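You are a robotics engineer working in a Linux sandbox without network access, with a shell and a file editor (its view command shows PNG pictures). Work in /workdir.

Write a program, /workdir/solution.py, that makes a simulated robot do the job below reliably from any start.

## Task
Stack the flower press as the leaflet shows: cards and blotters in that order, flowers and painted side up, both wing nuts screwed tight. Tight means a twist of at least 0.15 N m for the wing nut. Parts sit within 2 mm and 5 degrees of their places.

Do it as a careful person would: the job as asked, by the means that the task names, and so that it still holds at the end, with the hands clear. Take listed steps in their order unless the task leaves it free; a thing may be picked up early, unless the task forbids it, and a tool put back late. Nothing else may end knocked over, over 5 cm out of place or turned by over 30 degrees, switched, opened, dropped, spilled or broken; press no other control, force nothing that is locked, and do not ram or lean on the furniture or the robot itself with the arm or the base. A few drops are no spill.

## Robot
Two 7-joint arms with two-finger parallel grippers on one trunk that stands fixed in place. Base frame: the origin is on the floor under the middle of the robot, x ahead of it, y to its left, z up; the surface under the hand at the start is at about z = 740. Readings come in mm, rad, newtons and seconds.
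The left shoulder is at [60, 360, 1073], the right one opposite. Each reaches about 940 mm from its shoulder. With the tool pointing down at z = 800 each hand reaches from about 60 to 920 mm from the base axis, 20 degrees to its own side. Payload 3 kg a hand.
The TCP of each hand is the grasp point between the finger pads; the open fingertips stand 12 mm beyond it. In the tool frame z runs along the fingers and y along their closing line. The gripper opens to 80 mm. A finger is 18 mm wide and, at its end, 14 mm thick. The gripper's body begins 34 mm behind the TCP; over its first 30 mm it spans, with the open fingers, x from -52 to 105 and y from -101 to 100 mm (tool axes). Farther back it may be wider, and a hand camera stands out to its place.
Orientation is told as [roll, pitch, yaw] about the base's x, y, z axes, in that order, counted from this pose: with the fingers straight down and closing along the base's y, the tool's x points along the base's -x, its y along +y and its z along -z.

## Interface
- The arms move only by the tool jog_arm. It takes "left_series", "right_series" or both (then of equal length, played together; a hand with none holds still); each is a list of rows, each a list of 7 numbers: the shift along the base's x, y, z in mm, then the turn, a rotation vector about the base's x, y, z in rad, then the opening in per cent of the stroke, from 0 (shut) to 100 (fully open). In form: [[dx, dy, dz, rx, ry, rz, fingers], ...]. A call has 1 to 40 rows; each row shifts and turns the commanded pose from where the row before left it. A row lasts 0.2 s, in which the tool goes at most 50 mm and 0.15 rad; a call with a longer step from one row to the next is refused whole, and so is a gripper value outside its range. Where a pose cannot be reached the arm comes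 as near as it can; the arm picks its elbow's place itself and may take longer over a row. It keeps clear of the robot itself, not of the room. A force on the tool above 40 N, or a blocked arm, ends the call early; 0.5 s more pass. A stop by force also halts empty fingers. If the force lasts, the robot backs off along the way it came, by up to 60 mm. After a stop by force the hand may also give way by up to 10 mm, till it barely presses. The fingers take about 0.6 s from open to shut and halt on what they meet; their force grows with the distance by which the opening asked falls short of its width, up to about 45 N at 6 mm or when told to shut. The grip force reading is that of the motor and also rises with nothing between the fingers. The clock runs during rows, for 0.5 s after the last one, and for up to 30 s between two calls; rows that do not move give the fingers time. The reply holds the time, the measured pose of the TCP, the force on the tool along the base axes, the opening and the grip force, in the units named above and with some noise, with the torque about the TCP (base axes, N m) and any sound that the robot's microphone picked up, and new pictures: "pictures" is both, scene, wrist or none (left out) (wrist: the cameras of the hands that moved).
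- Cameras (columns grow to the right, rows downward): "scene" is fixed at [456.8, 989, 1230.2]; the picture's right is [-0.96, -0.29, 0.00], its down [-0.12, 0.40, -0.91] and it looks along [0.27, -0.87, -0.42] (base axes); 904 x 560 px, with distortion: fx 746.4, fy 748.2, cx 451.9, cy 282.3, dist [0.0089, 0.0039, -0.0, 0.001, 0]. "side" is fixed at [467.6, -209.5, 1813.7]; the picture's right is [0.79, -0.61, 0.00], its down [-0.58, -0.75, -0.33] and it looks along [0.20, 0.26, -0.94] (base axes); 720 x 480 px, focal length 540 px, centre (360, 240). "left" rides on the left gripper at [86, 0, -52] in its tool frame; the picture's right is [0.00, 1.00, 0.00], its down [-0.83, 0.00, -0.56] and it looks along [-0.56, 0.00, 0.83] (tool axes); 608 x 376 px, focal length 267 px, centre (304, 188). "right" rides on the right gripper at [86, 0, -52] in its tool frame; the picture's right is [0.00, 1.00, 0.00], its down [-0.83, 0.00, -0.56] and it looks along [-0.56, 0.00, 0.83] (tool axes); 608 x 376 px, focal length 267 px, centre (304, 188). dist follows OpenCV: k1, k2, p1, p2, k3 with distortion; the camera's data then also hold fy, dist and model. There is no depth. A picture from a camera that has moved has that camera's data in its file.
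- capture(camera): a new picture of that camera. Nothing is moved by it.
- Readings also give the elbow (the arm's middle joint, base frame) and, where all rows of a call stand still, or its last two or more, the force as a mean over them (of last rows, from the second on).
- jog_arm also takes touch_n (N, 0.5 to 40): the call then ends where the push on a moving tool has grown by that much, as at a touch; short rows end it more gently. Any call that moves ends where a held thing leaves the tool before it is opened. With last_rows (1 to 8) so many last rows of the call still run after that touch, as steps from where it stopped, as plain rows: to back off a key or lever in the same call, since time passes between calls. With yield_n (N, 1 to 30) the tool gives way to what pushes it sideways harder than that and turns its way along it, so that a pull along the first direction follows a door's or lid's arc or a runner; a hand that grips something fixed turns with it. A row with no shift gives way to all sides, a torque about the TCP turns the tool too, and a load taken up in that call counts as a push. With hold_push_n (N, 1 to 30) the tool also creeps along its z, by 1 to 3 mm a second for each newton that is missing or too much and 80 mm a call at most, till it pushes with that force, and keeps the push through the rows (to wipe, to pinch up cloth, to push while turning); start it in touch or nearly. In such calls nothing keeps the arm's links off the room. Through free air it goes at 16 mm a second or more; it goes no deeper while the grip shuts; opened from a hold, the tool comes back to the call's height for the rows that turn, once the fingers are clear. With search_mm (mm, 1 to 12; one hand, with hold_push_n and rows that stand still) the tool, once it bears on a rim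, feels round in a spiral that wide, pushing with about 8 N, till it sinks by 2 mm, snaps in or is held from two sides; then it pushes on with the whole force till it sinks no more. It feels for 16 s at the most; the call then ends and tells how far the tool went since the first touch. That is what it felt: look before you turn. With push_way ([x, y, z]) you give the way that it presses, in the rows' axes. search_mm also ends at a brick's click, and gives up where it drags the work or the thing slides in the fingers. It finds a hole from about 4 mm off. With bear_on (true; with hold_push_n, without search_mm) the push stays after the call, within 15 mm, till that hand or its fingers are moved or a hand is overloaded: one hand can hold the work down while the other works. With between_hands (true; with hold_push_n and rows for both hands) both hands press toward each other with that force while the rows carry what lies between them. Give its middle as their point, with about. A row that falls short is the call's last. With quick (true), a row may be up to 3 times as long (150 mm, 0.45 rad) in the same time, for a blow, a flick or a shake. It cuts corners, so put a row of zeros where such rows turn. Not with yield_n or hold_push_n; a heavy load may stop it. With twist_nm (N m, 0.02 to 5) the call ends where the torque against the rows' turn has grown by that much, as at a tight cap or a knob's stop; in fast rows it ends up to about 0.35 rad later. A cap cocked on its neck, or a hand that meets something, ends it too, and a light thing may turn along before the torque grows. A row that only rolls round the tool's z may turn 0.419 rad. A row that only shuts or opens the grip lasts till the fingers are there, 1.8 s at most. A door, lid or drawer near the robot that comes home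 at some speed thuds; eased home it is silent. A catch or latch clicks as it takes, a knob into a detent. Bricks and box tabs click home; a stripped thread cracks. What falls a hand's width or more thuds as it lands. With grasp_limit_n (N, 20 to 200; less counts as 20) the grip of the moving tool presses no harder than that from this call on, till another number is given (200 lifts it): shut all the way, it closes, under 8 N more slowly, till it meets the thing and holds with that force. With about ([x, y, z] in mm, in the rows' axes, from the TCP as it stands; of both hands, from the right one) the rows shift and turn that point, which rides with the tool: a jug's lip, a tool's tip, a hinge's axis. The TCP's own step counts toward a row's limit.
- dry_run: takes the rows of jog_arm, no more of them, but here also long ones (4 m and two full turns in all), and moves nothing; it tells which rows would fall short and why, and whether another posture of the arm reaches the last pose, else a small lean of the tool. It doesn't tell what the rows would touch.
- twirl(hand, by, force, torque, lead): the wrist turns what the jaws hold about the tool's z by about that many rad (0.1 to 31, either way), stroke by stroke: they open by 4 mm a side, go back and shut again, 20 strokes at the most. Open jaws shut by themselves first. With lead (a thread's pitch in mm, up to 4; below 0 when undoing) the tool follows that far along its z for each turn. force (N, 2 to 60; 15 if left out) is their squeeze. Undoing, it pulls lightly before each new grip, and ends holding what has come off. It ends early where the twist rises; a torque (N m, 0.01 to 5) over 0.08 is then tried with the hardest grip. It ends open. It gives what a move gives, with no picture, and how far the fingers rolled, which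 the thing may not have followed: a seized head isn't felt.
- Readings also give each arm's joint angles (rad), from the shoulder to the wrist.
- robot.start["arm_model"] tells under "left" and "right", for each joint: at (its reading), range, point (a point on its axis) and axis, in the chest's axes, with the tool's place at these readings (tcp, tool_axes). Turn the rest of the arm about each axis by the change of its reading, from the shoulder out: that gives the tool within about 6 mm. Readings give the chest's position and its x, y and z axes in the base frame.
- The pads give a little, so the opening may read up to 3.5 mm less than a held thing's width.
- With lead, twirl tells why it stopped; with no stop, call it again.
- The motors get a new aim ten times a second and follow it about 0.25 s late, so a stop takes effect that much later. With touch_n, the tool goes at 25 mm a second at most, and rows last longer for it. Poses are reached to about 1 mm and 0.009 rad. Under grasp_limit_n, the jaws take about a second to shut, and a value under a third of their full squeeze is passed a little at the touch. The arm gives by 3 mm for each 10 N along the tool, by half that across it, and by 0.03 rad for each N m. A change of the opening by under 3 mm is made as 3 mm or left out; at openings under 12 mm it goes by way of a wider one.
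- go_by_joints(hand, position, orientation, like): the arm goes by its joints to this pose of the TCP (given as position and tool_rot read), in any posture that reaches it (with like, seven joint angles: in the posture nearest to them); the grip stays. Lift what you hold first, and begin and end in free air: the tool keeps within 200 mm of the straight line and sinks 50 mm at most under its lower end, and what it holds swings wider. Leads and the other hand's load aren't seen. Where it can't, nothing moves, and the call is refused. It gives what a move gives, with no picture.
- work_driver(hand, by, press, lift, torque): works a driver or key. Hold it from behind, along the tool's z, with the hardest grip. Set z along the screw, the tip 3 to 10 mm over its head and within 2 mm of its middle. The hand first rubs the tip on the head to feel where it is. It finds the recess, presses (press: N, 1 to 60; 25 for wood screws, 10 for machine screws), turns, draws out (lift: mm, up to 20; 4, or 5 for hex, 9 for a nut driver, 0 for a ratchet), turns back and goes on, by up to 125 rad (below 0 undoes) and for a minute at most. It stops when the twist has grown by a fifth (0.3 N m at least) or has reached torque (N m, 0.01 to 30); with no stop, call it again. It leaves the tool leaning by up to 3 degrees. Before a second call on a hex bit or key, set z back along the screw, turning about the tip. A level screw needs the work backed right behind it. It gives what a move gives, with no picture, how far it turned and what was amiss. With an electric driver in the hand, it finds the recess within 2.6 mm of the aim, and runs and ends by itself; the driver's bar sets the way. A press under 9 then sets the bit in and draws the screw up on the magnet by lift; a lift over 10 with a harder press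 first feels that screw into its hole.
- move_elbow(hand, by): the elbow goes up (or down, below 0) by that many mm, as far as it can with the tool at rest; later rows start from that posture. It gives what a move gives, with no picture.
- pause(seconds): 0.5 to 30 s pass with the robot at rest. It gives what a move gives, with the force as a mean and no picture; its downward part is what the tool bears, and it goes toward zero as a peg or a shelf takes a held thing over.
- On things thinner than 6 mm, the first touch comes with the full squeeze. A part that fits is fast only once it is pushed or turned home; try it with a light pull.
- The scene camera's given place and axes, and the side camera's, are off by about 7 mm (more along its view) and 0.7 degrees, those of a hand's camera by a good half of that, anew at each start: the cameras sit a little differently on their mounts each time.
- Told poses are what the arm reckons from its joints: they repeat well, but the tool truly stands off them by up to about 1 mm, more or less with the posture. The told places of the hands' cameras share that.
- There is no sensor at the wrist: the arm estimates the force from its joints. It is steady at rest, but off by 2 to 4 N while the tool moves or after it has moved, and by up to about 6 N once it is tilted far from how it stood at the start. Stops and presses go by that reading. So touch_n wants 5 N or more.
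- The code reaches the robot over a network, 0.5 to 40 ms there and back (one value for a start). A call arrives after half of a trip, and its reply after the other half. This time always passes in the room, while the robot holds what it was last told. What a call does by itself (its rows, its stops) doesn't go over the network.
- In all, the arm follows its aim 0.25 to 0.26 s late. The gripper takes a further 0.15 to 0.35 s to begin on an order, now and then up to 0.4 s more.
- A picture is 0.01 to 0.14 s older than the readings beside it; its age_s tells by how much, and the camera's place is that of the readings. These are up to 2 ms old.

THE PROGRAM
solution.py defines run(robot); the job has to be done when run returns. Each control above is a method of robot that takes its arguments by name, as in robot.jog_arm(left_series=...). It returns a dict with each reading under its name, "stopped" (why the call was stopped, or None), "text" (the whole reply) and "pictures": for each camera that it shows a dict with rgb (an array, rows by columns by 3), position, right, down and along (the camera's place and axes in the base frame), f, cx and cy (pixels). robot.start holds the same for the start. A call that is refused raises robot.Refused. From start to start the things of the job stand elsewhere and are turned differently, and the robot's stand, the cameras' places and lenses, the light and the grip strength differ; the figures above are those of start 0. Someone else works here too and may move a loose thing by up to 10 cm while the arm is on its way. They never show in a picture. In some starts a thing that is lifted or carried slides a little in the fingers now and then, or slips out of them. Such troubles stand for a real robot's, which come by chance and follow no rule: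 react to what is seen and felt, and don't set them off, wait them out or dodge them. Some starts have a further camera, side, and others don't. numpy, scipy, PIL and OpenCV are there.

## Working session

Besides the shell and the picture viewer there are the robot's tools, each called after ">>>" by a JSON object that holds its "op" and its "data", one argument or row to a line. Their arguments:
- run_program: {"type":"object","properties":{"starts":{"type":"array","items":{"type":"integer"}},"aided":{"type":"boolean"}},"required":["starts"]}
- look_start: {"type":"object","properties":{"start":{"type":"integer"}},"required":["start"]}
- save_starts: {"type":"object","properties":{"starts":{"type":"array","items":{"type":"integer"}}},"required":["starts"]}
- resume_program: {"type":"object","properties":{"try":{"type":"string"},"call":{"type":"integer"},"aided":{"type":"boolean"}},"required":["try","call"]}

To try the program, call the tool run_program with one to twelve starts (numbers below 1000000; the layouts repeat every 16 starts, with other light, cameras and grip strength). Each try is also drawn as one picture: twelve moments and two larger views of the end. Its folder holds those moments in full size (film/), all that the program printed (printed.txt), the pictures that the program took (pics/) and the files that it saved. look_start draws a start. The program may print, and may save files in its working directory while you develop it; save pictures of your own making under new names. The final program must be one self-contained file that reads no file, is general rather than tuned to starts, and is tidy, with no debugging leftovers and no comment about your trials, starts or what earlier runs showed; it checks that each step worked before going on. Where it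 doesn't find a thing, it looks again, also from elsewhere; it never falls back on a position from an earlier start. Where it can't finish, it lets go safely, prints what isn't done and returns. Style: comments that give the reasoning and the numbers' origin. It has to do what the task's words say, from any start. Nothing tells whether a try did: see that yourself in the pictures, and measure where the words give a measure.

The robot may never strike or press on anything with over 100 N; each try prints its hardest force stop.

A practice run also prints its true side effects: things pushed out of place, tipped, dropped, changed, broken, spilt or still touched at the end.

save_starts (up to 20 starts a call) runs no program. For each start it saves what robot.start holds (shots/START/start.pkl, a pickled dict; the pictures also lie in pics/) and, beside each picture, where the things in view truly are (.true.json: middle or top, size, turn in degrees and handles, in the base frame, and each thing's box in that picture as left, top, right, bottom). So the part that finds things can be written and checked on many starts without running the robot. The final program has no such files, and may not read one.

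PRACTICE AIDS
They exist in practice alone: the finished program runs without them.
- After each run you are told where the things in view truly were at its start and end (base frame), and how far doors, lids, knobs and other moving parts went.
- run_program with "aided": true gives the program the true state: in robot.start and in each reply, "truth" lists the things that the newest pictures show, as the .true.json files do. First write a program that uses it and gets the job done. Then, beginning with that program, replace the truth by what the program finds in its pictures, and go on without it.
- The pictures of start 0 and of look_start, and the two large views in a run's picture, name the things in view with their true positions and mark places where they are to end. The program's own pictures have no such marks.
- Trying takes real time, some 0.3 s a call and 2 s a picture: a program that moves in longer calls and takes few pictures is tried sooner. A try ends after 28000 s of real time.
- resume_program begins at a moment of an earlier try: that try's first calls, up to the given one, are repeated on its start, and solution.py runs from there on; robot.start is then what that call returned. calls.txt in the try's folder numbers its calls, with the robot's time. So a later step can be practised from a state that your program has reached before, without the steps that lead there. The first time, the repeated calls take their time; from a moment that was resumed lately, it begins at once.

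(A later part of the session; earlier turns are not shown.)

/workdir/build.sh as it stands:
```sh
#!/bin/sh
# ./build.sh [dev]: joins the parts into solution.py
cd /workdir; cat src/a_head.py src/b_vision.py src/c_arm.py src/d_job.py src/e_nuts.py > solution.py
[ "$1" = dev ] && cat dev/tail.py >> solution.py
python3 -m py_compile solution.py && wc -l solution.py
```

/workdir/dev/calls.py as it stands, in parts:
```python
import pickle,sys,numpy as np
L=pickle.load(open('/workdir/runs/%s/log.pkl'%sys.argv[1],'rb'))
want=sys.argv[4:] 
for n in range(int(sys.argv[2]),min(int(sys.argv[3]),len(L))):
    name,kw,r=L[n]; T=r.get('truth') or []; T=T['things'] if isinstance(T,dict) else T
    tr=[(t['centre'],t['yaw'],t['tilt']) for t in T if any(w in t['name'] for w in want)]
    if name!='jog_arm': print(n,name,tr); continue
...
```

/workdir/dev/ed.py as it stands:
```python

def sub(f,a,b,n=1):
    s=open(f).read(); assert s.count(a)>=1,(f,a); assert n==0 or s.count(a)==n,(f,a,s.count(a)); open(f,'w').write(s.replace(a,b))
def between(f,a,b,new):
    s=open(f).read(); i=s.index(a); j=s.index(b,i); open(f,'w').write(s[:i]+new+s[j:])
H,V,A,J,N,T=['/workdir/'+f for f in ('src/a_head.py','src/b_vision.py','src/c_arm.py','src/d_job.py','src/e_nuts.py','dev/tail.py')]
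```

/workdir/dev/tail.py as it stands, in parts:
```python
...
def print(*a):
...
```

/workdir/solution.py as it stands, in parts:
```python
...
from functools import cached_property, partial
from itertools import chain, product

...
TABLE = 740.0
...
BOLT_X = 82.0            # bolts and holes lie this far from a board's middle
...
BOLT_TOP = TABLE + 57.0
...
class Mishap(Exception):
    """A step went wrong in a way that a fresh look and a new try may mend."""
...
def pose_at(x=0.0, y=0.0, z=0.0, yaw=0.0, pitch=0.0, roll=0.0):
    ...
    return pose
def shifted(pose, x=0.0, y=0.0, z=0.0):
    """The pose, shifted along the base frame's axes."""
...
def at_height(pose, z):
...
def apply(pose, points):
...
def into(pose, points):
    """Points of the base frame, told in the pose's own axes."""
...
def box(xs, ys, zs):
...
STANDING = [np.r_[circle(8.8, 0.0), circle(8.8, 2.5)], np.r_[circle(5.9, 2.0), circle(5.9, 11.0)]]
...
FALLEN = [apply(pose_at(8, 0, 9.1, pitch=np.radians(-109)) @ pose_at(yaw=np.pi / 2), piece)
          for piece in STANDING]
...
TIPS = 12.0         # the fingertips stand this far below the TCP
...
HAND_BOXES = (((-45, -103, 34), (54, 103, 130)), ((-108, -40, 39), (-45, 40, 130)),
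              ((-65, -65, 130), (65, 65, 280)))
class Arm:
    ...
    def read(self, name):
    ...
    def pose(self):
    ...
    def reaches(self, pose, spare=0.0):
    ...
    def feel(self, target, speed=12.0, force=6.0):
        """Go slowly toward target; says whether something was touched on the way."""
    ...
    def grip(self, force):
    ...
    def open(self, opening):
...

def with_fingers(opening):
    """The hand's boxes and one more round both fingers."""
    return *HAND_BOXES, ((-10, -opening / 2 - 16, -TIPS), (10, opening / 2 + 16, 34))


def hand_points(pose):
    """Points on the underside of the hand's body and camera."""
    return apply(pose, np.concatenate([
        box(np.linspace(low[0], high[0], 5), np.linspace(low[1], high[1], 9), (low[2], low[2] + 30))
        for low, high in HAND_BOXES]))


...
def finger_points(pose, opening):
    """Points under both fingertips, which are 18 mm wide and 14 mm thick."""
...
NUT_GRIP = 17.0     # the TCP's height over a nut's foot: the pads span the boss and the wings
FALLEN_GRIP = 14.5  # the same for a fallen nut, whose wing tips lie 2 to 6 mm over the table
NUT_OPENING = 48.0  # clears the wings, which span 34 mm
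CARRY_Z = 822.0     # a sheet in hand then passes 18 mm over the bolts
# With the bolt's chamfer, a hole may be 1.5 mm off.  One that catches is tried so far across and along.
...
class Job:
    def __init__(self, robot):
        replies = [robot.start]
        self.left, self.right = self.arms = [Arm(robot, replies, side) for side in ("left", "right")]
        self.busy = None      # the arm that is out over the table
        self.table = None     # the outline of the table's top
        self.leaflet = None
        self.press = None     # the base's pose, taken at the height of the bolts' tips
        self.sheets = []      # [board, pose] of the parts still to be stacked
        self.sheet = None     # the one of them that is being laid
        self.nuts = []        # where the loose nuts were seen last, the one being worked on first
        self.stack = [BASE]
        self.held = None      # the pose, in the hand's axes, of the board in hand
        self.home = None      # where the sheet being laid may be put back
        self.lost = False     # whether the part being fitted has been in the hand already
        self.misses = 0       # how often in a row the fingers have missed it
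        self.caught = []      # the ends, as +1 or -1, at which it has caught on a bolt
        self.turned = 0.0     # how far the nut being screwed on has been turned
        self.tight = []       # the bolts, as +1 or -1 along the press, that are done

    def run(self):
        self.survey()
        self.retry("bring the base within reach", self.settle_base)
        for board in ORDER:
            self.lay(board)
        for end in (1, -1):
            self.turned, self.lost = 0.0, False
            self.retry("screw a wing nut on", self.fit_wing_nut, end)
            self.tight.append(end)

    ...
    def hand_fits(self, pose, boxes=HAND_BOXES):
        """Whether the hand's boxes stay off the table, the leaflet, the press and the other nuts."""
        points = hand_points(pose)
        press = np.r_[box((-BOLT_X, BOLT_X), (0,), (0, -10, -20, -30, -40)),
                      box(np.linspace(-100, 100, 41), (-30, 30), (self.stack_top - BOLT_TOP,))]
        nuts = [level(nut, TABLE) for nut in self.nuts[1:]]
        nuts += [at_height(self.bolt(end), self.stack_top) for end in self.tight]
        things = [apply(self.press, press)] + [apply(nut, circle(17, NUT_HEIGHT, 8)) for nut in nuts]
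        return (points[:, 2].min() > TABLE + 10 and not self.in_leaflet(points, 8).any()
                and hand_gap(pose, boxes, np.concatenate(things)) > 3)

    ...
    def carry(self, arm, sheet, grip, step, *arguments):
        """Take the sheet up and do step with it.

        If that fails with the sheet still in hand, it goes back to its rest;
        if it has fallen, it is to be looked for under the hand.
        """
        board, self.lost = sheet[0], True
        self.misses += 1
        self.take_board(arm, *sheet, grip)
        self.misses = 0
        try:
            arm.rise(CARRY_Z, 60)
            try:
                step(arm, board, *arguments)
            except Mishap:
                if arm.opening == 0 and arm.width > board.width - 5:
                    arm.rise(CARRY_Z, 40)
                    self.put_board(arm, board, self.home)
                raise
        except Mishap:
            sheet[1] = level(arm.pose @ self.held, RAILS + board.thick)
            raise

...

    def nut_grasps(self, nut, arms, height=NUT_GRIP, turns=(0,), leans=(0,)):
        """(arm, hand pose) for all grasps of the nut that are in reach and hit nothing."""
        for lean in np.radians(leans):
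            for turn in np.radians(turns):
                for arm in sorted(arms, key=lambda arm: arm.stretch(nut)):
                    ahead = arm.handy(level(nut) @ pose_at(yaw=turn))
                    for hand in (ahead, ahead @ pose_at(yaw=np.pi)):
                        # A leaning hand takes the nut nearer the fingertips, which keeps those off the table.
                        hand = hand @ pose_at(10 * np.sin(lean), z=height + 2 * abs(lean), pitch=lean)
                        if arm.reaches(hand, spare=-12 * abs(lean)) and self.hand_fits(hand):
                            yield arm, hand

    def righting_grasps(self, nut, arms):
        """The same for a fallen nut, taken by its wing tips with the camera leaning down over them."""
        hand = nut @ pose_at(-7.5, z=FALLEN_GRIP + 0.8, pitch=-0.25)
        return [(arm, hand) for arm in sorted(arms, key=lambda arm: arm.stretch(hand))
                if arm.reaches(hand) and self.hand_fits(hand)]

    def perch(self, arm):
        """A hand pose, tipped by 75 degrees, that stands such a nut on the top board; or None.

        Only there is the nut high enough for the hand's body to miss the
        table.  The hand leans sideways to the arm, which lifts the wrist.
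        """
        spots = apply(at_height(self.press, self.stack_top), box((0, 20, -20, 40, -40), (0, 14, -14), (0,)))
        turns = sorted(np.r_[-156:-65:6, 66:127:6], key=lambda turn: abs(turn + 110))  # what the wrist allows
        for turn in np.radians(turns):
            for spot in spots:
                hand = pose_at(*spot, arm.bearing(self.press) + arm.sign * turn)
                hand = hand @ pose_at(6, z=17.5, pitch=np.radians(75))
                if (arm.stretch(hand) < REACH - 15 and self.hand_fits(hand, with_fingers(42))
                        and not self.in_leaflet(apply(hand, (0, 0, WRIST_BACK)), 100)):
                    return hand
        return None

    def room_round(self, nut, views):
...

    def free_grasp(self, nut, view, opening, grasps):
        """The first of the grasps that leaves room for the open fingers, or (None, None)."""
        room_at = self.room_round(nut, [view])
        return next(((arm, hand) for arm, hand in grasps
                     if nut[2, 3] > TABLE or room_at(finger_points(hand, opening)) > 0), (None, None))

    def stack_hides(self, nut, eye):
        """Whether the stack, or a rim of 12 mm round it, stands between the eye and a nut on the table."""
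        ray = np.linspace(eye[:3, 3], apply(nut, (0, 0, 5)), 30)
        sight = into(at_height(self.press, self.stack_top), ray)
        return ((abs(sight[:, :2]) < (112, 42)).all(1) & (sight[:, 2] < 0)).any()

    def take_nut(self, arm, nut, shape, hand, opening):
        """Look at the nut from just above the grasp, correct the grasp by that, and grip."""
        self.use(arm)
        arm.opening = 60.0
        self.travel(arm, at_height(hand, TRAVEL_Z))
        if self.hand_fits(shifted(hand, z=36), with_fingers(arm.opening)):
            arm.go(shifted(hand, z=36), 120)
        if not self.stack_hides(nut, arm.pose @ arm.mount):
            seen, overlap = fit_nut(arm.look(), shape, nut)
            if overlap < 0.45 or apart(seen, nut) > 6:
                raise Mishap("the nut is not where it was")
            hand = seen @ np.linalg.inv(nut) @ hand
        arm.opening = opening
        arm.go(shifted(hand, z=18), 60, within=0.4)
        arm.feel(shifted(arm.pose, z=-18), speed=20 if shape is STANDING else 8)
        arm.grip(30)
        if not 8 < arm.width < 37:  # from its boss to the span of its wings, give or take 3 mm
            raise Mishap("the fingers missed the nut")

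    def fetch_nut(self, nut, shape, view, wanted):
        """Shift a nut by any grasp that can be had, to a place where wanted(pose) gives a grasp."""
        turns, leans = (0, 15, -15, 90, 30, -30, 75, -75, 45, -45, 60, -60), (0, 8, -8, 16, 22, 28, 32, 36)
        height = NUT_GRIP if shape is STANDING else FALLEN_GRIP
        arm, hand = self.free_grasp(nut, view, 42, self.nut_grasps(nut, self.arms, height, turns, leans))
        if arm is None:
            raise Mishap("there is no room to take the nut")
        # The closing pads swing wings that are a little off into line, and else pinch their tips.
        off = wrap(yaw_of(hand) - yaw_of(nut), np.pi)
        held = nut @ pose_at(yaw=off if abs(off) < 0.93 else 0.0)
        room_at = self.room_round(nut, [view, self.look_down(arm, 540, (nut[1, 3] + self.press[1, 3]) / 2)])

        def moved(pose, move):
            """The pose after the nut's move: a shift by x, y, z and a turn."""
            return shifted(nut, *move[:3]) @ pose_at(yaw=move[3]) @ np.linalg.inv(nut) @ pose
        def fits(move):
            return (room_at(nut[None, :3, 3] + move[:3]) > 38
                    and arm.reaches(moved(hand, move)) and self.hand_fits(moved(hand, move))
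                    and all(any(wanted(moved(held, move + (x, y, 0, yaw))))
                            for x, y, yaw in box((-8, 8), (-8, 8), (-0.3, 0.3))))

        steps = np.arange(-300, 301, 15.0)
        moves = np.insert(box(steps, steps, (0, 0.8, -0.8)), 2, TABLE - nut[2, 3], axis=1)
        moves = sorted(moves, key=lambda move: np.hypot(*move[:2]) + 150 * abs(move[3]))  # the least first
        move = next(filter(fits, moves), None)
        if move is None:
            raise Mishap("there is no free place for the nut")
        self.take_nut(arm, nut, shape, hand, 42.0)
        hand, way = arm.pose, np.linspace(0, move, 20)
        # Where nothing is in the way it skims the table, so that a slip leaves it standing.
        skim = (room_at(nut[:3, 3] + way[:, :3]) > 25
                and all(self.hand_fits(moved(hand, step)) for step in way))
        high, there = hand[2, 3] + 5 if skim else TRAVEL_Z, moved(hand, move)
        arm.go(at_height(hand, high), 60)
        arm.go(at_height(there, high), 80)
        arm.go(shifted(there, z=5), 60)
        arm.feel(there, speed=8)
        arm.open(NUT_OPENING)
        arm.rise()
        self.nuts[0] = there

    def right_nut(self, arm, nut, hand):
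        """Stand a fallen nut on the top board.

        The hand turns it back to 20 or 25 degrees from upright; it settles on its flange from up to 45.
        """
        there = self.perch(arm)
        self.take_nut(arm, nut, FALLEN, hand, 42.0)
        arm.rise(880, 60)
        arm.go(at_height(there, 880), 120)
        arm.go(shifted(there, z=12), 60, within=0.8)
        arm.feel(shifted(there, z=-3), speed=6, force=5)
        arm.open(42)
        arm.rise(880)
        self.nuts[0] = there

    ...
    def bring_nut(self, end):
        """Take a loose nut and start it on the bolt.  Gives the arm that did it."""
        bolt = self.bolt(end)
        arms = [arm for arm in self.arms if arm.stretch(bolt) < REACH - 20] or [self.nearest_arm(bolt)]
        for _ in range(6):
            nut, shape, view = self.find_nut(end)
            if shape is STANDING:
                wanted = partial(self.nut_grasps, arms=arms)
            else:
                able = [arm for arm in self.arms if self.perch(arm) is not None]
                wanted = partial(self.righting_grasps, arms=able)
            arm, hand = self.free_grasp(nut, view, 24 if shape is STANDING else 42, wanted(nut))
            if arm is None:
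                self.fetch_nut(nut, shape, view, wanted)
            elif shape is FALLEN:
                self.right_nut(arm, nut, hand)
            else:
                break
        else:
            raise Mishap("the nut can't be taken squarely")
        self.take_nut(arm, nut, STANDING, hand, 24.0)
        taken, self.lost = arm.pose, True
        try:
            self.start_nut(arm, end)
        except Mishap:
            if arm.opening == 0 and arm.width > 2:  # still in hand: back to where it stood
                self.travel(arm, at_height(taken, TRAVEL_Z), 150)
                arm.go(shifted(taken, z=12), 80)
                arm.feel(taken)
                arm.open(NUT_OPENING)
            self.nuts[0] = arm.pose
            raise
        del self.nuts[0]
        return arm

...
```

View /workdir/dev/fing.png

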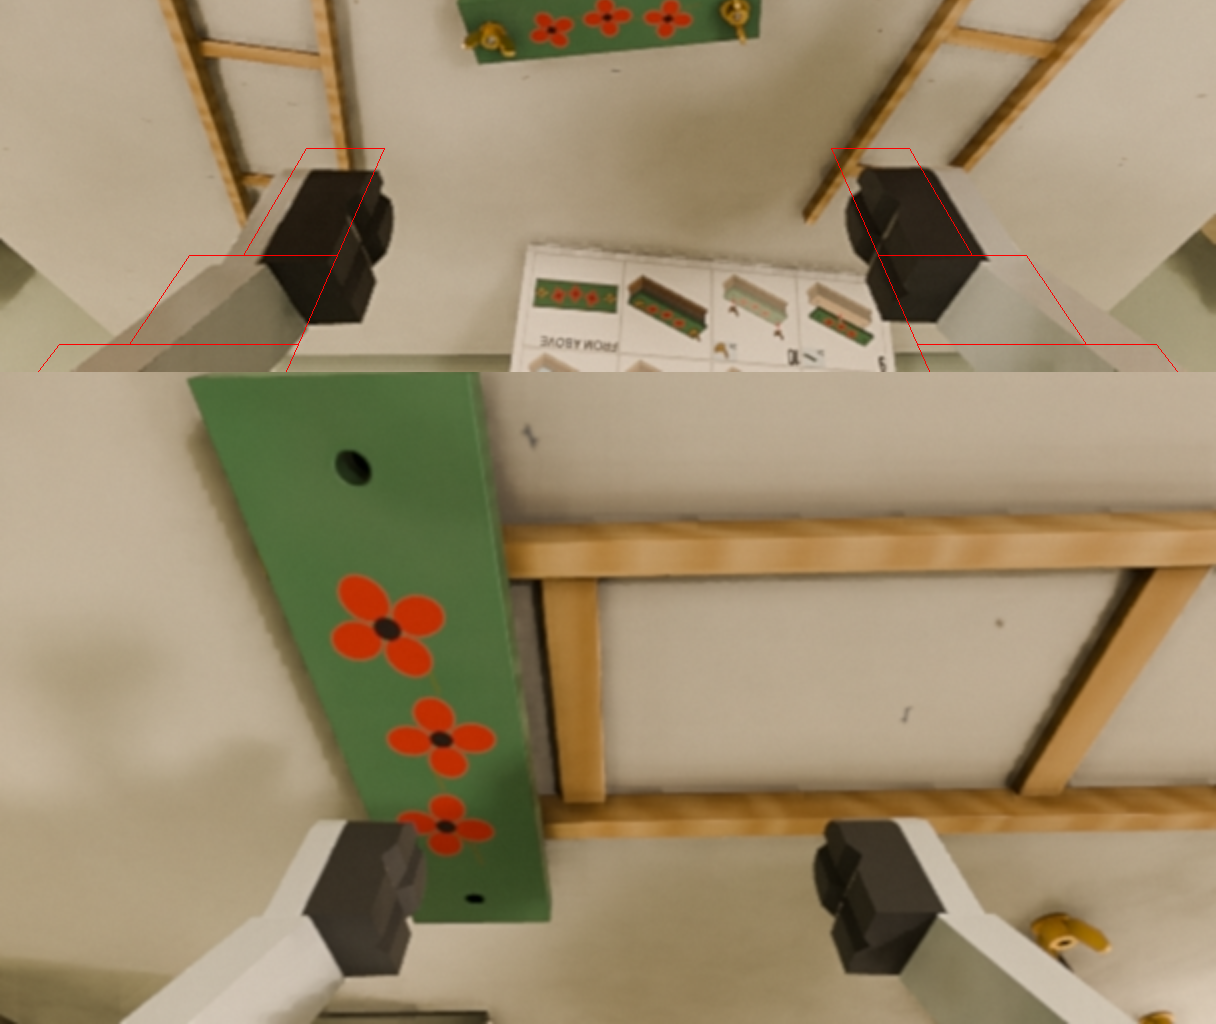

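```bash
cd /workdir && cp solution.py dev/solution_044.py && python3 - <<'E'
exec(open('/workdir/dev/ed.py').read())
between(A,'''def with_fingers(opening):''','''def hand_points(pose):''','''def with_fingers(opening):
    """The hand's boxes and three more round both fingers, which flare outward from their tips."""
    return *HAND_BOXES, *(((-10, -opening / 2 - thick, low), (10, opening / 2 + thick, high))
                          for low, high, thick in ((3 - TIPS, 8, 14), (8, 20, 22), (20, 34, 31)))


''')
sub(J,'''        press = np.r_[box((-BOLT_X, BOLT_X), (0,), (0, -10, -20, -30, -40)),
                      box(np.linspace(-100, 100, 41), (-30, 30), (self.stack_top - BOLT_TOP,))]
''','''        press = np.r_[box((-BOLT_X, BOLT_X), (0,), (0, -10, -20, -30, -40)),
                      box(np.linspace(-100, 100, 41), (-28, -9, 9, 28), (self.stack_top - BOLT_TOP,))]
''')
sub(J,'''NUT_OPENING = 48.0  # clears the wings, which span 34 mm
''','''# Openings that pass down beside a nut's boss, over its 34 mm wings, and round them as the hand turns.
OVER_BOSS, OVER_WINGS, ROUND_WINGS = 24.0, 42.0, 48.0
''')
sub(N,'NUT_OPENING','ROUND_WINGS',0)
sub(N,'''    def nut_grasps(self, nut, arms, height=NUT_GRIP, turns=(0,), leans=(0,)):
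''','''    def nut_grasps(self, nut, arms, opening=OVER_BOSS, height=NUT_GRIP, turns=(0,), leans=(0,)):
''')
sub(N,'''                        if arm.reaches(hand, spare=-12 * abs(lean)) and self.hand_fits(hand):
''','''                        if arm.reaches(hand, -12 * abs(lean)) and self.hand_fits(hand, with_fingers(opening)):
''')
sub(N,'''                if arm.reaches(hand) and self.hand_fits(hand)]
''','''                if arm.reaches(hand) and self.hand_fits(hand, with_fingers(OVER_WINGS))]
''')
sub(N,'with_fingers(42)','with_fingers(OVER_WINGS)')
between(N,'''    def free_grasp(self''','''    def stack_hides''','''    def free_grasp(self, nut, view, opening, grasps):
        """The first of the grasps that leaves room for the open fingers, or (None, None).

        Each miss rules out two more, as a grasp and its reverse put the fingers in the same places.
        """
        room_at = self.room_round(nut, [view])
        free = ((arm, hand) for arm, hand in grasps
                if nut[2, 3] > TABLE or room_at(finger_points(hand, opening)) > 0)
        return next(islice(free, 2 * self.misses, None), (None, None))

''')
sub(H,'from itertools import chain, product','from itertools import chain, islice, product')
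sub(N,'''        arm.feel(shifted(arm.pose, z=-18), speed=20 if shape is STANDING else 8)
        arm.grip(30)
        if not 8 < arm.width < 37:  # from its boss to the span of its wings, give or take 3 mm
            raise Mishap("the fingers missed the nut")
''','''        self.misses += 1
        arm.feel(shifted(arm.pose, z=-18), speed=20 if shape is STANDING else 8)
        if arm.pose[2, 3] > hand[2, 3] + 6:  # there the pads would only pinch its top
            raise Mishap("the fingers have landed on something")
        arm.grip(30)
        if not 8 < arm.width < 37:  # from its boss to the span of its wings, give or take 3 mm
            raise Mishap("the fingers missed the nut")
        self.misses = 0
''')
sub(N,'''        arm, hand = self.free_grasp(nut, view, 42, self.nut_grasps(nut, self.arms, height, turns, leans))
        if arm is None:
''','''        grasps = self.nut_grasps(nut, self.arms, OVER_WINGS, height, turns, leans)
        arm, hand = self.free_grasp(nut, view, OVER_WINGS, grasps)
        if arm is None:
            self.misses = 0
''')
sub(N,'''                    and arm.reaches(moved(hand, move)) and self.hand_fits(moved(hand, move))
''','''                    and arm.reaches(moved(hand, move))
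                    and self.hand_fits(moved(hand, move), with_fingers(ROUND_WINGS))
''')
sub(N,'self.take_nut(arm, nut, shape, hand, 42.0)','self.take_nut(arm, nut, shape, hand, OVER_WINGS)')
sub(N,'self.take_nut(arm, nut, FALLEN, hand, 42.0)','self.take_nut(arm, nut, FALLEN, hand, OVER_WINGS)')
sub(N,'arm.open(42)','arm.open(OVER_WINGS)')
sub(N,'24 if shape is STANDING else 42','OVER_BOSS if shape is STANDING else OVER_WINGS')
sub(N,'STANDING, hand, 24.0)','STANDING, hand, OVER_BOSS)')
sub(N,'''                arm.feel(taken)
                arm.open(ROUND_WINGS)
''','''                arm.feel(taken)
                arm.open(OVER_BOSS)
''')
sub(N,'''                and all(self.hand_fits(moved(hand, step)) for step in way))
''','''                and all(self.hand_fits(moved(hand, step), with_fingers(arm.width)) for step in way))
''')
sub(J,'''        self.misses = 0       # how often in a row the fingers have missed it
''','''        self.misses = 0       # how often in a row the fingers have missed that part
''')
sub(J,'''            self.turned, self.lost = 0.0, False
''','''            self.turned, self.lost, self.misses = 0.0, False, 0
''')
E
./build.sh dev; awk 'length>110{print FILENAME":"FNR": "$0}' src/*.py; cat dev/mk.py; ls dev | tr '\n' ' '
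```

```text
1819 solution.py
src/e_nuts.py:197:             arm, hand = self.free_grasp(nut, view, OVER_BOSS if shape is STANDING else OVER_WINGS, wanted(nut))
# python3 dev/mk.py RUN snap_index experiment.py : solution.py = dev build + the snapshot + the experiment
import pickle,sys,os
os.system('/workdir/build.sh dev')
S=pickle.load(open('/workdir/runs/%s/snaps.pkl'%sys.argv[1],'rb'))[int(sys.argv[2])]
print(S['call'],S['what'])
open('/workdir/solution.py','a').write('\n_SNAP = %r\n'%pickle.dumps(S)+open(sys.argv[3]).read())
base.py calls.py col.py e1.py e2.py e3.py e4.py e5.py e6.py e7.py e8.py ed.py events.py fing.png fit0.py jv.py links.py mk.py mont.py mounts.pkl nutlib.py off.py rp.py solution_044.py t_cal.py t_cal2.py t_coarse.py t_col2.py t_fine.py t_geo.py t_held.py t_ik.py t_leaf.py t_lying.py t_moved.py t_nut.py t_nut2.py t_perch.py t_rake.py t_rake2.py t_room.py t_stack.py t_stack2.py t_stack3.py t_stock.py t_table.py t_tight.py t_tone.py tail.py v1.py x1.py x2.py x3.py x4.py x5.py x6.py 
```

```bash
cd /workdir && python3 - <<'E'
exec(open('/workdir/dev/ed.py').read())
sub(N,'''            arm, hand = self.free_grasp(nut, view, OVER_BOSS if shape is STANDING else OVER_WINGS, wanted(nut))
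''','''            arm, hand = self.free_grasp(nut, view, opening, wanted(nut))
''')
sub(N,'''                wanted = partial(self.nut_grasps, arms=arms)
''','''                opening, wanted = OVER_BOSS, partial(self.nut_grasps, arms=arms)
''')
sub(N,'''                wanted = partial(self.righting_grasps, arms=able)
''','''                opening, wanted = OVER_WINGS, partial(self.righting_grasps, arms=able)
''')
E
./build.sh; cat > dev/t_flare.py <<'E'
import pickle,glob,numpy as np,importlib.util,types
spec=importlib.util.spec_from_file_location('s','/workdir/solution.py'); S=importlib.util.module_from_spec(spec); spec.loader.exec_module(S)
rng=np.random.default_rng(0); res={}
start=pickle.load(open(glob.glob('/workdir/shots/*/start.pkl')[0],'rb'))
for d in sorted(glob.glob('/workdir/runs/04[23]*/snaps.pkl')):
    sn=[s for s in pickle.load(open(d,'rb')) if 'nut' in s['what']][0]
    j=S.Job(types.SimpleNamespace(start=start)); vars(j).update(sn['state']); j.stack=[S.BASE,*S.ORDER]
    perch=[j.perch(a) is not None for a in j.arms]
    print(d.split('/')[3][9:],perch,end='; ')
    j.nuts=[]
    for gap in (12,18,25,32,40,50):
        for k in range(14):
            s=rng.choice([-1,1])
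            p=(rng.uniform(-100,100),s*(30+gap)) if k<11 else (s*(100+gap),rng.uniform(-30,30))
            nut=S.at_height(j.press,740)@S.pose_at(*p,yaw=rng.uniform(0,6.28))
            w=S.into(j.press,S.apply(nut,[(16,0,0),(-16,0,0)]))
            if (abs(w[:,:2])<(98,28)).all(1).any(): continue
            def tips_ok(h): 
                q=abs(S.into(j.press,S.finger_points(h,42))[:,:2]); return not (q<(103,33)).all(1).any()
            turns, leans = (0, 15, -15, 90, 30, -30, 75, -75, 45, -45, 60, -60), (0, 8, -8, 16, 22, 28, 32, 36)
            new=any(tips_ok(h) for a,h in j.nut_grasps(nut,j.arms,42,17,turns,leans))
            wf=S.with_fingers; S.with_fingers=lambda o:S.HAND_BOXES
            old=any(tips_ok(h) for a,h in j.nut_grasps(nut,j.arms,42,17,turns,leans)); S.with_fingers=wf
            res.setdefault(gap,[]).append((old,new))
print()
for g,r in res.items(): print(g,len(r),np.mean(r,0).round(2))
E
time python3 dev/t_flare.py
```

```text
1752 solution.py
112 [True, True]; 113 [True, True]; 114 [True, True]; 115 [True, True]; 116 [True, True]; 117 [True, True]; 118 [True, True]; 119 [True, True]; 120 [True, True]; 121 [True, True]; 122 [True, True]; 123 [True, True]; 124 [True, True]; 125 [False, True]; 126 [True, True]; 127 [True, True]; 
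12 143 [0.32 0.32]
18 224 [0.89 0.89]
25 224 [0.96 0.96]
32 224 [0.98 0.98]
40 224 [0.98 0.98]
50 224 [0.98 0.98]
real	0m42.059s
user	0m42.140s
sys	0m0.056s
```

```bash
cd /workdir && ./build.sh dev; for f in dev/x[1-6].py dev/e[1-8].py; do echo "$f: $(grep -v '^\s*$' $f | head -4 | tr '\n' '|' | cut -c1-170)"; done
```

```text
1819 solution.py
dev/x1.py: def _tr(r):|    T = r['truth']; T = T['things'] if isinstance(T, dict) else T|    return [(t['name'][-4:], t['centre'][:2], t['yaw']) for t in T if 'base' in t['name'] or
dev/x2.py: def _nut(robot):|    T = robot.log[-1][2]['truth']; T = T['things'] if isinstance(T, dict) else T|    return [t for t in T if 'nut' in t['name'] and t['centre'][2] < 780]
dev/x3.py: import random|_done = set()|def _tr(name):|    T = _R.log[-1][2].get('truth') or []; T = T['things'] if isinstance(T, dict) else T|
dev/x4.py: import random|def _nut():|    _R.capture(camera='scene')|    T = _R.log[-1][2]['truth']; T = T['things'] if isinstance(T, dict) else T|
dev/x5.py: def _nut():|    _R.capture(camera='scene')|    T = _R.log[-1][2]['truth']; T = T['things'] if isinstance(T, dict) else T|    return [(t['centre'], t['yaw'], t['tilt']) fo
dev/x6.py: def _run(robot):|    S = pickle.loads(_SNAP); j = _restore(robot, S)|    board = ORDER[len(j.stack) - 1]|    j.sheet = sheet = min([s for s in j.sheets if s[0] is board],
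dev/e1.py: def run(robot):|    b=Bot(robot)|    print(robot.start['truth'])|    st=robot.start|
dev/e2.py: def run(robot):|    b=Bot(robot)|    st=robot.start|    base=things(st,'press base')[0]; cards=sorted(things(st,'press card'),key=lambda t:t['centre'][0])|
dev/e3.py: def run(robot):|    b=Bot(robot); b.grip={'left':85.,'right':85.}|    h='left'; n=np.array([734,-1.]); y=np.radians(-102); B=np.array([559.5,60.])|    b.move('right',[540
dev/e4.py: def run(robot):|    import time|    b=Bot(robot); b.grip={'left':60.,'right':100.}; h='left'|    b.move(h,b.cmd[h][0],grip=0,grasp_limit_n=200,tail=1); rep(b,h,'shut')|
dev/e5.py: def run(robot):|    b=Bot(robot); st=robot.start|    base=things(st,'press base')[0]; cards=sorted(things(st,'press card'),key=lambda t:t['centre'][0])|    b.move('right'
dev/e6.py: def run(robot):|    b=Bot(robot); h='right'; b.show(h)|    u=np.array([np.cos(np.radians(-10.9)),np.sin(np.radians(-10.9)),0]); c=np.array([895.6,-207.1,764])|    lean=np
dev/e7.py: def run(robot):|    b=Bot(robot); h='left'|    def J(rows,tag,**kw):|        r=b.last=robot.jog_arm(left_series=[[float(x) for x in w] for w in rows],**kw); t=things(r,'p
dev/e8.py: def run(robot):|    b=Bot(robot); h='right'|    b.move(h,[620,-270,900],Rz(np.pi/2),grip=40)|    for lean in (40,50,60,-20,-28,-36):|
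```

>>> {"op": "run_program", "data": {
  "starts": [15620,116,132]
}}

```text
start 15620: the program ran to its end; ended at 971 s after 580 calls; force stops 0; side effects: none; picture: runs/045_start15620/film.png
truly, at the start (base frame, mm): press base middle [703.0, 132.0, 768.0], turned -69.0 degrees; press card middle [633.0, 431.0, 756.0], turned -102.0 degrees; pansy blotter middle [812.0, -190.0, 755.0], turned -99.0 degrees; press card middle [717.0, 414.0, 756.0], turned -101.0 degrees; fern blotter middle [643.0, -158.0, 755.0], turned -100.0 degrees; press card middle [802.0, 398.0, 756.0], turned -100.0 degrees; daisy blotter middle [727.0, -174.0, 755.0], turned -102.0 degrees; press card middle [886.0, 382.0, 756.0], turned -99.0 degrees; top board middle [896.0, -206.0, 759.0], turned -101.0 degrees; wing nut middle [573.0, 117.0, 750.0], turned -22.0 degrees; wing nut middle [662.0, -10.0, 750.0], turned 54.0 degrees; drying rest middle [770.0, -182.0, 747.0], turned -101.0 degrees; drying rest middle [760.0, 406.0, 747.0], turned -101.0 degrees
truly, at the end (base frame, mm): press base middle [640.0, 119.0, 768.0], turned -67.0 degrees; press card middle [641.0, 119.0, 754.0], turned -67.0 degrees; pansy blotter middle [641.0, 119.0, 757.0], turned -67.0 degrees; press card middle [640.0, 120.0, 761.0], turned -67.0 degrees; fern blotter middle [641.0, 119.0, 764.0], turned -68.0 degrees; press card middle [640.0, 119.0, 768.0], turned -68.0 degrees; daisy blotter middle [640.0, 119.0, 771.0], turned -68.0 degrees; press card middle [640.0, 119.0, 775.0], turned -68.0 degrees; top board middle [640.0, 119.0, 782.0], turned -67.0 degrees; wing nut middle [609.0, 195.0, 797.0], turned 35.0 degrees; wing nut middle [672.0, 44.0, 797.0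], turned 77.0 degrees; drying rest middle [760.0, 406.0, 747.0], turned -101.0 degrees
The press is stacked and both wing nuts are tight.
END t=971 calls=581

start 116: the program ran to its end; ended at 954 s after 578 calls; force stops 0; side effects: none; picture: runs/045_start116/film.png
truly, at the start (base frame, mm): press base middle [703.0, 132.0, 768.0], turned -69.0 degrees; press card middle [633.0, 431.0, 756.0], turned -102.0 degrees; pansy blotter middle [812.0, -190.0, 755.0], turned -99.0 degrees; press card middle [717.0, 414.0, 756.0], turned -101.0 degrees; fern blotter middle [643.0, -158.0, 755.0], turned -100.0 degrees; press card middle [802.0, 398.0, 756.0], turned -100.0 degrees; daisy blotter middle [727.0, -174.0, 755.0], turned -102.0 degrees; press card middle [886.0, 382.0, 756.0], turned -99.0 degrees; top board middle [896.0, -206.0, 759.0], turned -101.0 degrees; wing nut middle [573.0, 117.0, 750.0], turned -22.0 degrees; wing nut middle [662.0, -10.0, 750.0], turned 54.0 degrees; drying rest middle [770.0, -182.0, 747.0], turned -101.0 degrees; drying rest middle [760.0, 406.0, 747.0], turned -101.0 degrees
truly, at the end (base frame, mm): press base middle [651.0, 124.0, 768.0], turned -62.0 degrees; press card middle [651.0, 124.0, 754.0], turned -62.0 degrees; pansy blotter middle [651.0, 125.0, 757.0], turned -62.0 degrees; press card middle [651.0, 125.0, 761.0], turned -62.0 degrees; fern blotter middle [651.0, 125.0, 764.0], turned -62.0 degrees; press card middle [651.0, 125.0, 768.0], turned -62.0 degrees; daisy blotter middle [651.0, 124.0, 771.0], turned -62.0 degrees; press card middle [651.0, 125.0, 775.0], turned -62.0 degrees; top board middle [651.0, 124.0, 782.0], turned -62.0 degrees; wing nut middle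 [613.0, 197.0, 797.0], turned 45.0 degrees; wing nut middle [690.0, 52.0, 797.0], turned 82.0 degrees; drying rest middle [760.0, 406.0, 747.0], turned -101.0 degrees
Trying again to lay the fern blotter: it hangs askew in the fingers.
Trying again to lay the top board: it hangs askew in the fingers.
The press is stacked and both wing nuts are tight.
END t=954 calls=579

start 132: the program ran to its end; ended at 951 s after 563 calls; force stops 0; side effects: none; picture: runs/045_start132/film.png
truly, at the start (base frame, mm): press base middle [703.0, 132.0, 768.0], turned -69.0 degrees; press card middle [633.0, 431.0, 756.0], turned -102.0 degrees; pansy blotter middle [812.0, -190.0, 755.0], turned -99.0 degrees; press card middle [717.0, 414.0, 756.0], turned -101.0 degrees; fern blotter middle [643.0, -158.0, 755.0], turned -100.0 degrees; press card middle [802.0, 398.0, 756.0], turned -100.0 degrees; daisy blotter middle [727.0, -174.0, 755.0], turned -102.0 degrees; press card middle [886.0, 382.0, 756.0], turned -99.0 degrees; top board middle [896.0, -206.0, 759.0], turned -101.0 degrees; wing nut middle [573.0, 117.0, 750.0], turned -22.0 degrees; wing nut middle [662.0, -10.0, 750.0], turned 54.0 degrees; drying rest middle [760.0, 406.0, 747.0], turned -101.0 degrees
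truly, at the end (base frame, mm): press base middle [641.0, 120.0, 768.0], turned -62.0 degrees; press card middle [641.0, 120.0, 754.0], turned -62.0 degrees; pansy blotter middle [641.0, 120.0, 757.0], turned -62.0 degrees; press card middle [641.0, 120.0, 761.0], turned -62.0 degrees; fern blotter middle [642.0, 120.0, 764.0], turned -62.0 degrees; press card middle [640.0, 121.0, 768.0], turned -62.0 degrees; daisy blotter middle [641.0, 120.0, 771.0], turned -62.0 degrees; press card middle [640.0, 120.0, 775.0], turned -62.0 degrees; top board middle [640.0, 120.0, 782.0], turned -62.0 degrees; wing nut middle [602.0, 193.0, 797.0], turned 47.0 degrees; wing nut middle [680.0, 48.0, 797.0], turned 79.0 degrees; drying rest middle [760.0, 406.0, 747.0], turned -101.0 degrees
The press is stacked and both wing nuts are tight.
END t=950 calls=564
```

```bash
cd /workdir && tail -3 solution.py | cut -c1-120 && cat dev/x4.py && grep -E "fetch_nut|right_nut" runs/045*/trace.txt | cut -c1-120
```

```text
    print('END t=%.0f calls=%d' % (_R.t, len(_R.log)))
    open('trace.txt', 'w').write('\n'.join(_T) + '\n')
    pickle.dump(_R.log, open('log.pkl', 'wb')); pickle.dump(_M, open('mounts.pkl', 'wb')); pickle.dump(_S, open('snaps.p

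import random
def _nut():
    _R.capture(camera='scene')
    T = _R.log[-1][2]['truth']; T = T['things'] if isinstance(T, dict) else T
    return [(t['centre'], t['yaw'], t['tilt']) for t in T if 'nut' in t['name'] and np.hypot(*(np.array(t['centre'][:2]) - _J.bolt(1)[:2, 3])) > 10]
def _s(j, arm, end):
    # throws the nut down somewhere near the press, tilted
    arm.rise(870, 80)
    while True:
        x, y = _rnd.uniform(-130, 130), _rnd.choice((-1, 1)) * _rnd.uniform(45, 130)
        p = j.press @ pose_at(x, y)
        hand = pose_at(*p[:2, 3], 850, arm.mid_yaw(p) + _rnd.uniform(-1.5, 1.5), pitch=0.4, roll=0.25)
        if arm.reaches(hand, 30) and j.hand_fits(hand) and j.on_table(p, 60) and not j.in_leaflet(p[:3, 3], 200): break
    arm.go(at_height(hand, 880)); arm.go(hand); arm.open(50); arm.jog(np.zeros((4, 6))); n = _nut()
    print('THROWN', len(_R.log) - 1, n, n and into(j.press, n[0][0])[:2].round())
    raise Mishap('thrown')
Job.start_nut = _s
_rn = Job.right_nut
def _r(j, *a):
    _rn(j, *a); print('RIGHTED', len(_R.log) - 1, _nut(), j.nuts[-1][:2, 3].round())
Job.right_nut = _r
_fn = Job.fetch_nut
def _f(j, *a):
    _fn(j, *a); print('FETCHED', len(_R.log) - 1, _nut())
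Job.fetch_nut = _f
def _run(robot):
    global _J, _rnd
    _rnd = random.Random(_SEED)
    _J = j = _restore(robot, pickle.loads(_SNAP)); j.nuts = [level(j.busy.pose, TABLE)]
    for k in range(_N):
        try: j.bring_nut(-1)
        except Mishap as why:
            if 'thrown' not in str(why): print('MISHAP', len(_R.log) - 1, why, _nut())
            j.let_go()
runs/045_start116/trace.txt:[304 t444] fetch_nut (660.3,-7.9,740.0 y0.0 t0.0)
runs/045_start132/trace.txt:[271 t402] fetch_nut (657.7,-8.0,740.0 y0.0 t0.0)
runs/045_start132/trace.txt:[421 t684] fetch_nut (644.8,-24.5,757.3 y70.0 t0.2)
runs/045_start15620/trace.txt:[273 t405] fetch_nut (660.2,-8.5,740.0 y0.0 t0.0)
runs/045_start15620/trace.txt:[443 t711] fetch_nut (631.0,-26.5,757.2 y-125.4 t7.8)
```

```bash
cd /workdir && python3 dev/mk.py 045_start132 10 dev/x4.py && printf "\n_SEED='f1'\n_N=12\n" >> solution.py
```

```text
1819 solution.py
399 screw a wing nut on
```

>>> {"op": "resume_program", "data": {
  "try": "045_start132",
  "call": 399,
  "aided": true
}}

```text
start 132: the program ran to its end; ended at 1145 s after 304 calls; force stops 0; side effects: none; picture: runs/046_start132/film.png
truly, at the start (base frame, mm): press base middle [703.0, 132.0, 768.0], turned -69.0 degrees; press card middle [633.0, 431.0, 756.0], turned -102.0 degrees; pansy blotter middle [812.0, -190.0, 755.0], turned -99.0 degrees; press card middle [717.0, 414.0, 756.0], turned -101.0 degrees; fern blotter middle [643.0, -158.0, 755.0], turned -100.0 degrees; press card middle [802.0, 398.0, 756.0], turned -100.0 degrees; daisy blotter middle [727.0, -174.0, 755.0], turned -102.0 degrees; press card middle [886.0, 382.0, 756.0], turned -99.0 degrees; top board middle [896.0, -206.0, 759.0], turned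 -101.0 degrees; wing nut middle [573.0, 117.0, 750.0], turned -22.0 degrees; wing nut middle [662.0, -10.0, 750.0], turned 54.0 degrees; drying rest middle [760.0, 406.0, 747.0], turned -101.0 degrees
truly, at the end (base frame, mm): press base middle [646.0, 123.0, 768.0], turned -66.0 degrees; press card middle [646.0, 123.0, 754.0], turned -66.0 degrees; pansy blotter middle [647.0, 123.0, 757.0], turned -66.0 degrees; press card middle [646.0, 122.0, 761.0], turned -66.0 degrees; fern blotter middle [647.0, 123.0, 764.0], turned -66.0 degrees; press card middle [646.0, 123.0, 768.0], turned -66.0 degrees; daisy blotter middle [646.0, 123.0, 771.0], turned -66.0 degrees; press card middle [646.0, 123.0, 775.0], turned -66.0 degrees; top board middle [646.0, 123.0, 782.0], turned -66.0 degrees; wing nut middle [613.0, 198.0, 797.0], turned 43.0 degrees; wing nut middle [575.0, 279.0, 746.0], turned -144.0 degrees; drying rest middle [760.0, 406.0, 747.0], turned -101.0 degrees
FETCHED 21 [([661.0, -40.0, 750.0], 54.0, 0)]
THROWN 37 [([537.0, 31.0, 746.0], -170.0, 108)] [-47. 131.]
FETCHED 60 [([575.0, -98.0, 746.0], -172.0, 109)]
RIGHTED 81 [([624.0, 136.0, 797.0], 95.0, 0)] [615. 135.]
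MISHAP 88 the nut is not where it was [([624.0, 136.0, 797.0], 95.0, 0)]
THROWN 107 [([743.0, 298.0, 746.0], -108.0, 109)] [ 127. -159.]
MISHAP 118 the fingers missed the nut [([734.0, 290.0, 747.0], -132.0, 102)]
FETCHED 138 [([761.0, 290.0, 746.0], -179.0, 109)]
MISHAP 153 it slipped out of the fingers [([759.0, 279.0, 746.0], 169.0, 115)]
RIGHTED 174 [([644.0, 80.0, 797.0], -36.0, 0)] [639.  75.]
THROWN 190 [([602.0, 291.0, 746.0], 154.0, 109)] [172. -25.]
MISHAP 199 the fingers missed the nut [([591.0, 290.0, 747.0], 179.0, 102)]
MISHAP 219 no loose wing nut is to be seen [([590.0, 291.0, 746.0], 178.0, 109)]
MISHAP 236 no loose wing nut is to be seen [([590.0, 291.0, 746.0], 178.0, 109)]
MISHAP 253 no loose wing nut is to be seen [([590.0, 291.0, 746.0], 178.0, 109)]
MISHAP 270 no loose wing nut is to be seen [([590.0, 291.0, 746.0], 178.0, 109)]
FETCHED 288 [([588.0, 290.0, 746.0], 179.0, 109)]
MISHAP 301 the fingers missed the nut [([576.0, 280.0, 746.0], -144.0, 109)]
END t=1145 calls=305
```

```bash
cd /workdir && grep -E "measure_nut|MISHAP|THROWN|FETCHED|RIGHTED" runs/046_start132/trace.txt | grep -v -E "q0\.[0-4]" | cut -c1-110; python3 dev/calls.py 046_start132 109 119 | cut -c1-150;  python3 dev/calls.py 046_start132 192 200 | cut -c1-150; ls runs/046_start132/pics/*.png | sed 's/.*\///;s/.png//' | grep -v scene | tr '\n' ' '
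```

```text
[4 t653] measure_nut (660.1,-10.1,740.0 y54.5 t0.0) up q0.84
[4 t653] measure_nut (660.1,-10.0,740.0 y55.0 t0.0) up q0.84
FETCHED 21 [([661.0, -40.0, 750.0], 54.0, 0)]
[25 t685] measure_nut (660.9,-40.3,740.0 y53.8 t0.0) up q0.78
[25 t685] measure_nut (660.9,-40.3,740.0 y53.6 t0.0) up q0.78
THROWN 37 [([537.0, 31.0, 746.0], -170.0, 108)] [-47. 131.]
[40 t710] measure_nut (539.1,27.4,740.0 y-127.4 t0.0) up q0.58
[42 t712] measure_nut (536.9,28.9,740.0 y-82.6 t0.0) FALLEN q0.55
[44 t715] measure_nut (535.4,28.8,740.0 y-94.9 t0.0) FALLEN q0.70
FETCHED 60 [([575.0, -98.0, 746.0], -172.0, 109)]
[64 t746] measure_nut (574.0,-98.4,740.0 y-81.1 t0.0) FALLEN q0.72
[64 t746] measure_nut (574.1,-98.4,740.0 y-81.3 t0.0) FALLEN q0.71
[64 t746] measure_nut (574.0,-98.4,740.0 y-81.4 t0.0) FALLEN q0.71
RIGHTED 81 [([624.0, 136.0, 797.0], 95.0, 0)] [615. 135.]
[85 t791] measure_nut (625.9,134.6,786.4 y172.8 t0.0) FALLEN q0.65
MISHAP 88 the nut is not where it was [([624.0, 136.0, 797.0], 95.0, 0)]
[91 t804] measure_nut (623.7,135.3,786.4 y96.4 t0.0) up q0.64
THROWN 107 [([743.0, 298.0, 746.0], -108.0, 109)] [ 127. -159.]
[109 t829] measure_nut (740.4,297.9,740.0 y159.1 t0.0) FALLEN q0.66
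MISHAP 118 the fingers missed the nut [([734.0, 290.0, 747.0], -132.0, 102)]
[123 t855] measure_nut (731.3,289.7,740.0 y136.8 t0.0) FALLEN q0.64
FETCHED 138 [([761.0, 290.0, 746.0], -179.0, 109)]
[141 t880] measure_nut (759.8,290.4,740.0 y89.6 t0.0) FALLEN q0.61
MISHAP 153 it slipped out of the fingers [([759.0, 279.0, 746.0], 169.0, 115)]
[159 t905] measure_nut (757.3,280.0,740.0 y80.0 t0.0) FALLEN q0.67
RIGHTED 174 [([644.0, 80.0, 797.0], -36.0, 0)] [639.  75.]
[177 t942] measure_nut (643.4,80.6,786.4 y151.2 t0.0) up q0.75
[177 t942] measure_nut (643.4,80.5,786.4 y151.4 t0.0) up q0.76
THROWN 190 [([602.0, 291.0, 746.0], 154.0, 109)] [172. -25.]
[192 t960] measure_nut (599.8,289.8,740.0 y-116.3 t0.0) FALLEN q0.65
[192 t960] measure_nut (599.7,289.8,740.0 y-116.7 t0.0) FALLEN q0.65
MISHAP 199 the fingers missed the nut [([591.0, 290.0, 747.0], 179.0, 102)]
[204 t980] measure_nut (588.3,289.5,740.0 y-91.2 t0.0) FALLEN q0.58
[206 t983] measure_nut (588.8,289.7,740.0 y-89.7 t0.0) FALLEN q0.59
[208 t985] measure_nut (587.6,289.4,740.0 y-89.5 t0.0) FALLEN q0.56
MISHAP 219 no loose wing nut is to be seen [([590.0, 291.0, 746.0], 178.0, 109)]
[223 t1013] measure_nut (588.7,290.4,740.0 y-89.1 t0.0) FALLEN q0.60
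[225 t1016] measure_nut (587.5,289.6,740.0 y-90.9 t0.0) FALLEN q0.51
MISHAP 236 no loose wing nut is to be seen [([590.0, 291.0, 746.0], 178.0, 109)]
[240 t1044] measure_nut (587.8,289.6,740.0 y-90.0 t0.0) FALLEN q0.60
[242 t1046] measure_nut (587.7,288.7,740.0 y-89.2 t0.0) FALLEN q0.56
MISHAP 253 no loose wing nut is to be seen [([590.0, 291.0, 746.0], 178.0, 109)]
[257 t1075] measure_nut (588.6,289.6,740.0 y-87.8 t0.0) FALLEN q0.59
[259 t1077] measure_nut (588.2,289.4,740.0 y-90.0 t0.0) FALLEN q0.54
MISHAP 270 no loose wing nut is to be seen [([590.0, 291.0, 746.0], 178.0, 109)]
[274 t1106] measure_nut (587.9,289.5,740.0 y-91.2 t0.0) FALLEN q0.60
FETCHED 288 [([588.0, 290.0, 746.0], 179.0, 109)]
[291 t1126] measure_nut (585.7,288.2,740.0 y-93.5 t0.0) FALLEN q0.60
MISHAP 301 the fingers missed the nut [([576.0, 280.0, 746.0], -144.0, 109)]
109 capture []
110 l 28 [49.6, 40.1, -111.3, -3.5] 75 [] [745.8, 295.6, 835.0] 2.775 F [0.6, 3.1, 0.3] tw 0.21 w 60.0  
111 l 3 [1.6, -0.4, -43.7, 0.0] 75 [] [747.7, 295.2, 791.1] 2.775 F [0.6, 2.4, 0.5] tw 0.2 w 60.0  
112 capture []
113 l 3 [2.5, -0.6, -17.8, 0.2] 52 [] [750.2, 295.2, 773.8] 2.935 F [0.1, 1.0, 0.6] tw 0.18 w 42.0  
114 l 2 [0.0, -0.6, -0.5, -0.0] 52 [] [750.0, 293.9, 773.8] 2.937 F [0.1, 1.3, -1.0] tw 0.06 w 42.0  
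115 l 2 [0.2, 0.7, -0.5, -0.0] 52 [] [750.3, 294.6, 772.6] 2.937 F [0.1, 1.7, -0.7] tw 0.14 w 42.0  
116 l 2 [-0.1, -0.0, 0.7, -0.0] 52 [] [749.9, 294.3, 773.1] 2.929 F [0.2, 2.0, -0.4] tw 0.17 w 42.0  
117 l 12 [0.0, 0.0, -18.0, 0.0] 52 [6.0] [750.2, 294.4, 755.1] 2.929 F [0.4, 2.3, -0.3] tw 0.15 w 42.0  
118 l 3 [0.0, 0.0, 0.0, 0.0] 0 [30] [750.2, 294.4, 755.0] 2.929 F [0.4, 2.4, -0.2] tw 0.15 w 7.9  
192 capture []
193 l 18 [-30.6, 40.8, -110.5, -2.0] 75 [] [603.4, 296.1, 834.7] -2.033 F [2.0, 0.4, 2.2] tw 0.0 w 60.0  
194 l 3 [-0.2, 0.4, -43.4, 0.0] 75 [] [603.1, 297.0, 791.1] -2.028 F [0.5, 0.3, 2.1] tw 0.04 w 60.0  
195 capture []
196 l 3 [2.2, 0.1, -17.8, -0.1] 52 [] [605.6, 296.0, 772.5] -2.093 F [1.2, 1.3, 1.7] tw 0.16 w 42.5  
197 l 2 [-0.3, 1.1, 0.8, 0.0] 52 [] [605.1, 297.2, 773.7] -2.093 F [1.1, 0.2, 0.4] tw -0.02 w 42.5  
198 l 12 [0.0, 0.0, -18.0, 0.0] 52 [6.0] [605.3, 297.5, 755.6] -2.093 F [2.1, 1.1, 1.2] tw -0.05 w 42.5  
199 l 3 [0.0, 0.0, 0.0, 0.0] 0 [30] [605.2, 297.6, 755.7] -2.091 F [1.8, 1.2, 0.5] tw -0.02 w 7.9  
449_left 450_right 452_left 454_left 458_left 474_right 477_right 489_left 491_left 493_left 495_left 498_left 513_right 516_right 535_left 538_left 541_left 544_left 559_left 562_left 573_left 575_left 578_left 591_left 594_left 609_left 612_left 627_left 630_left 642_left 645_left 654_left 656_left 658_left 661_right 664_left 666_left 669_right 673_left 675_left 678_right 681_left 683_left 686_right 690_left 692_left 695_right 698_left 700_left 703_right 707_left 709_left 712_right 715_left 717_left 720_right 724_left 726_left 729_left 741_left 744_left 
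```

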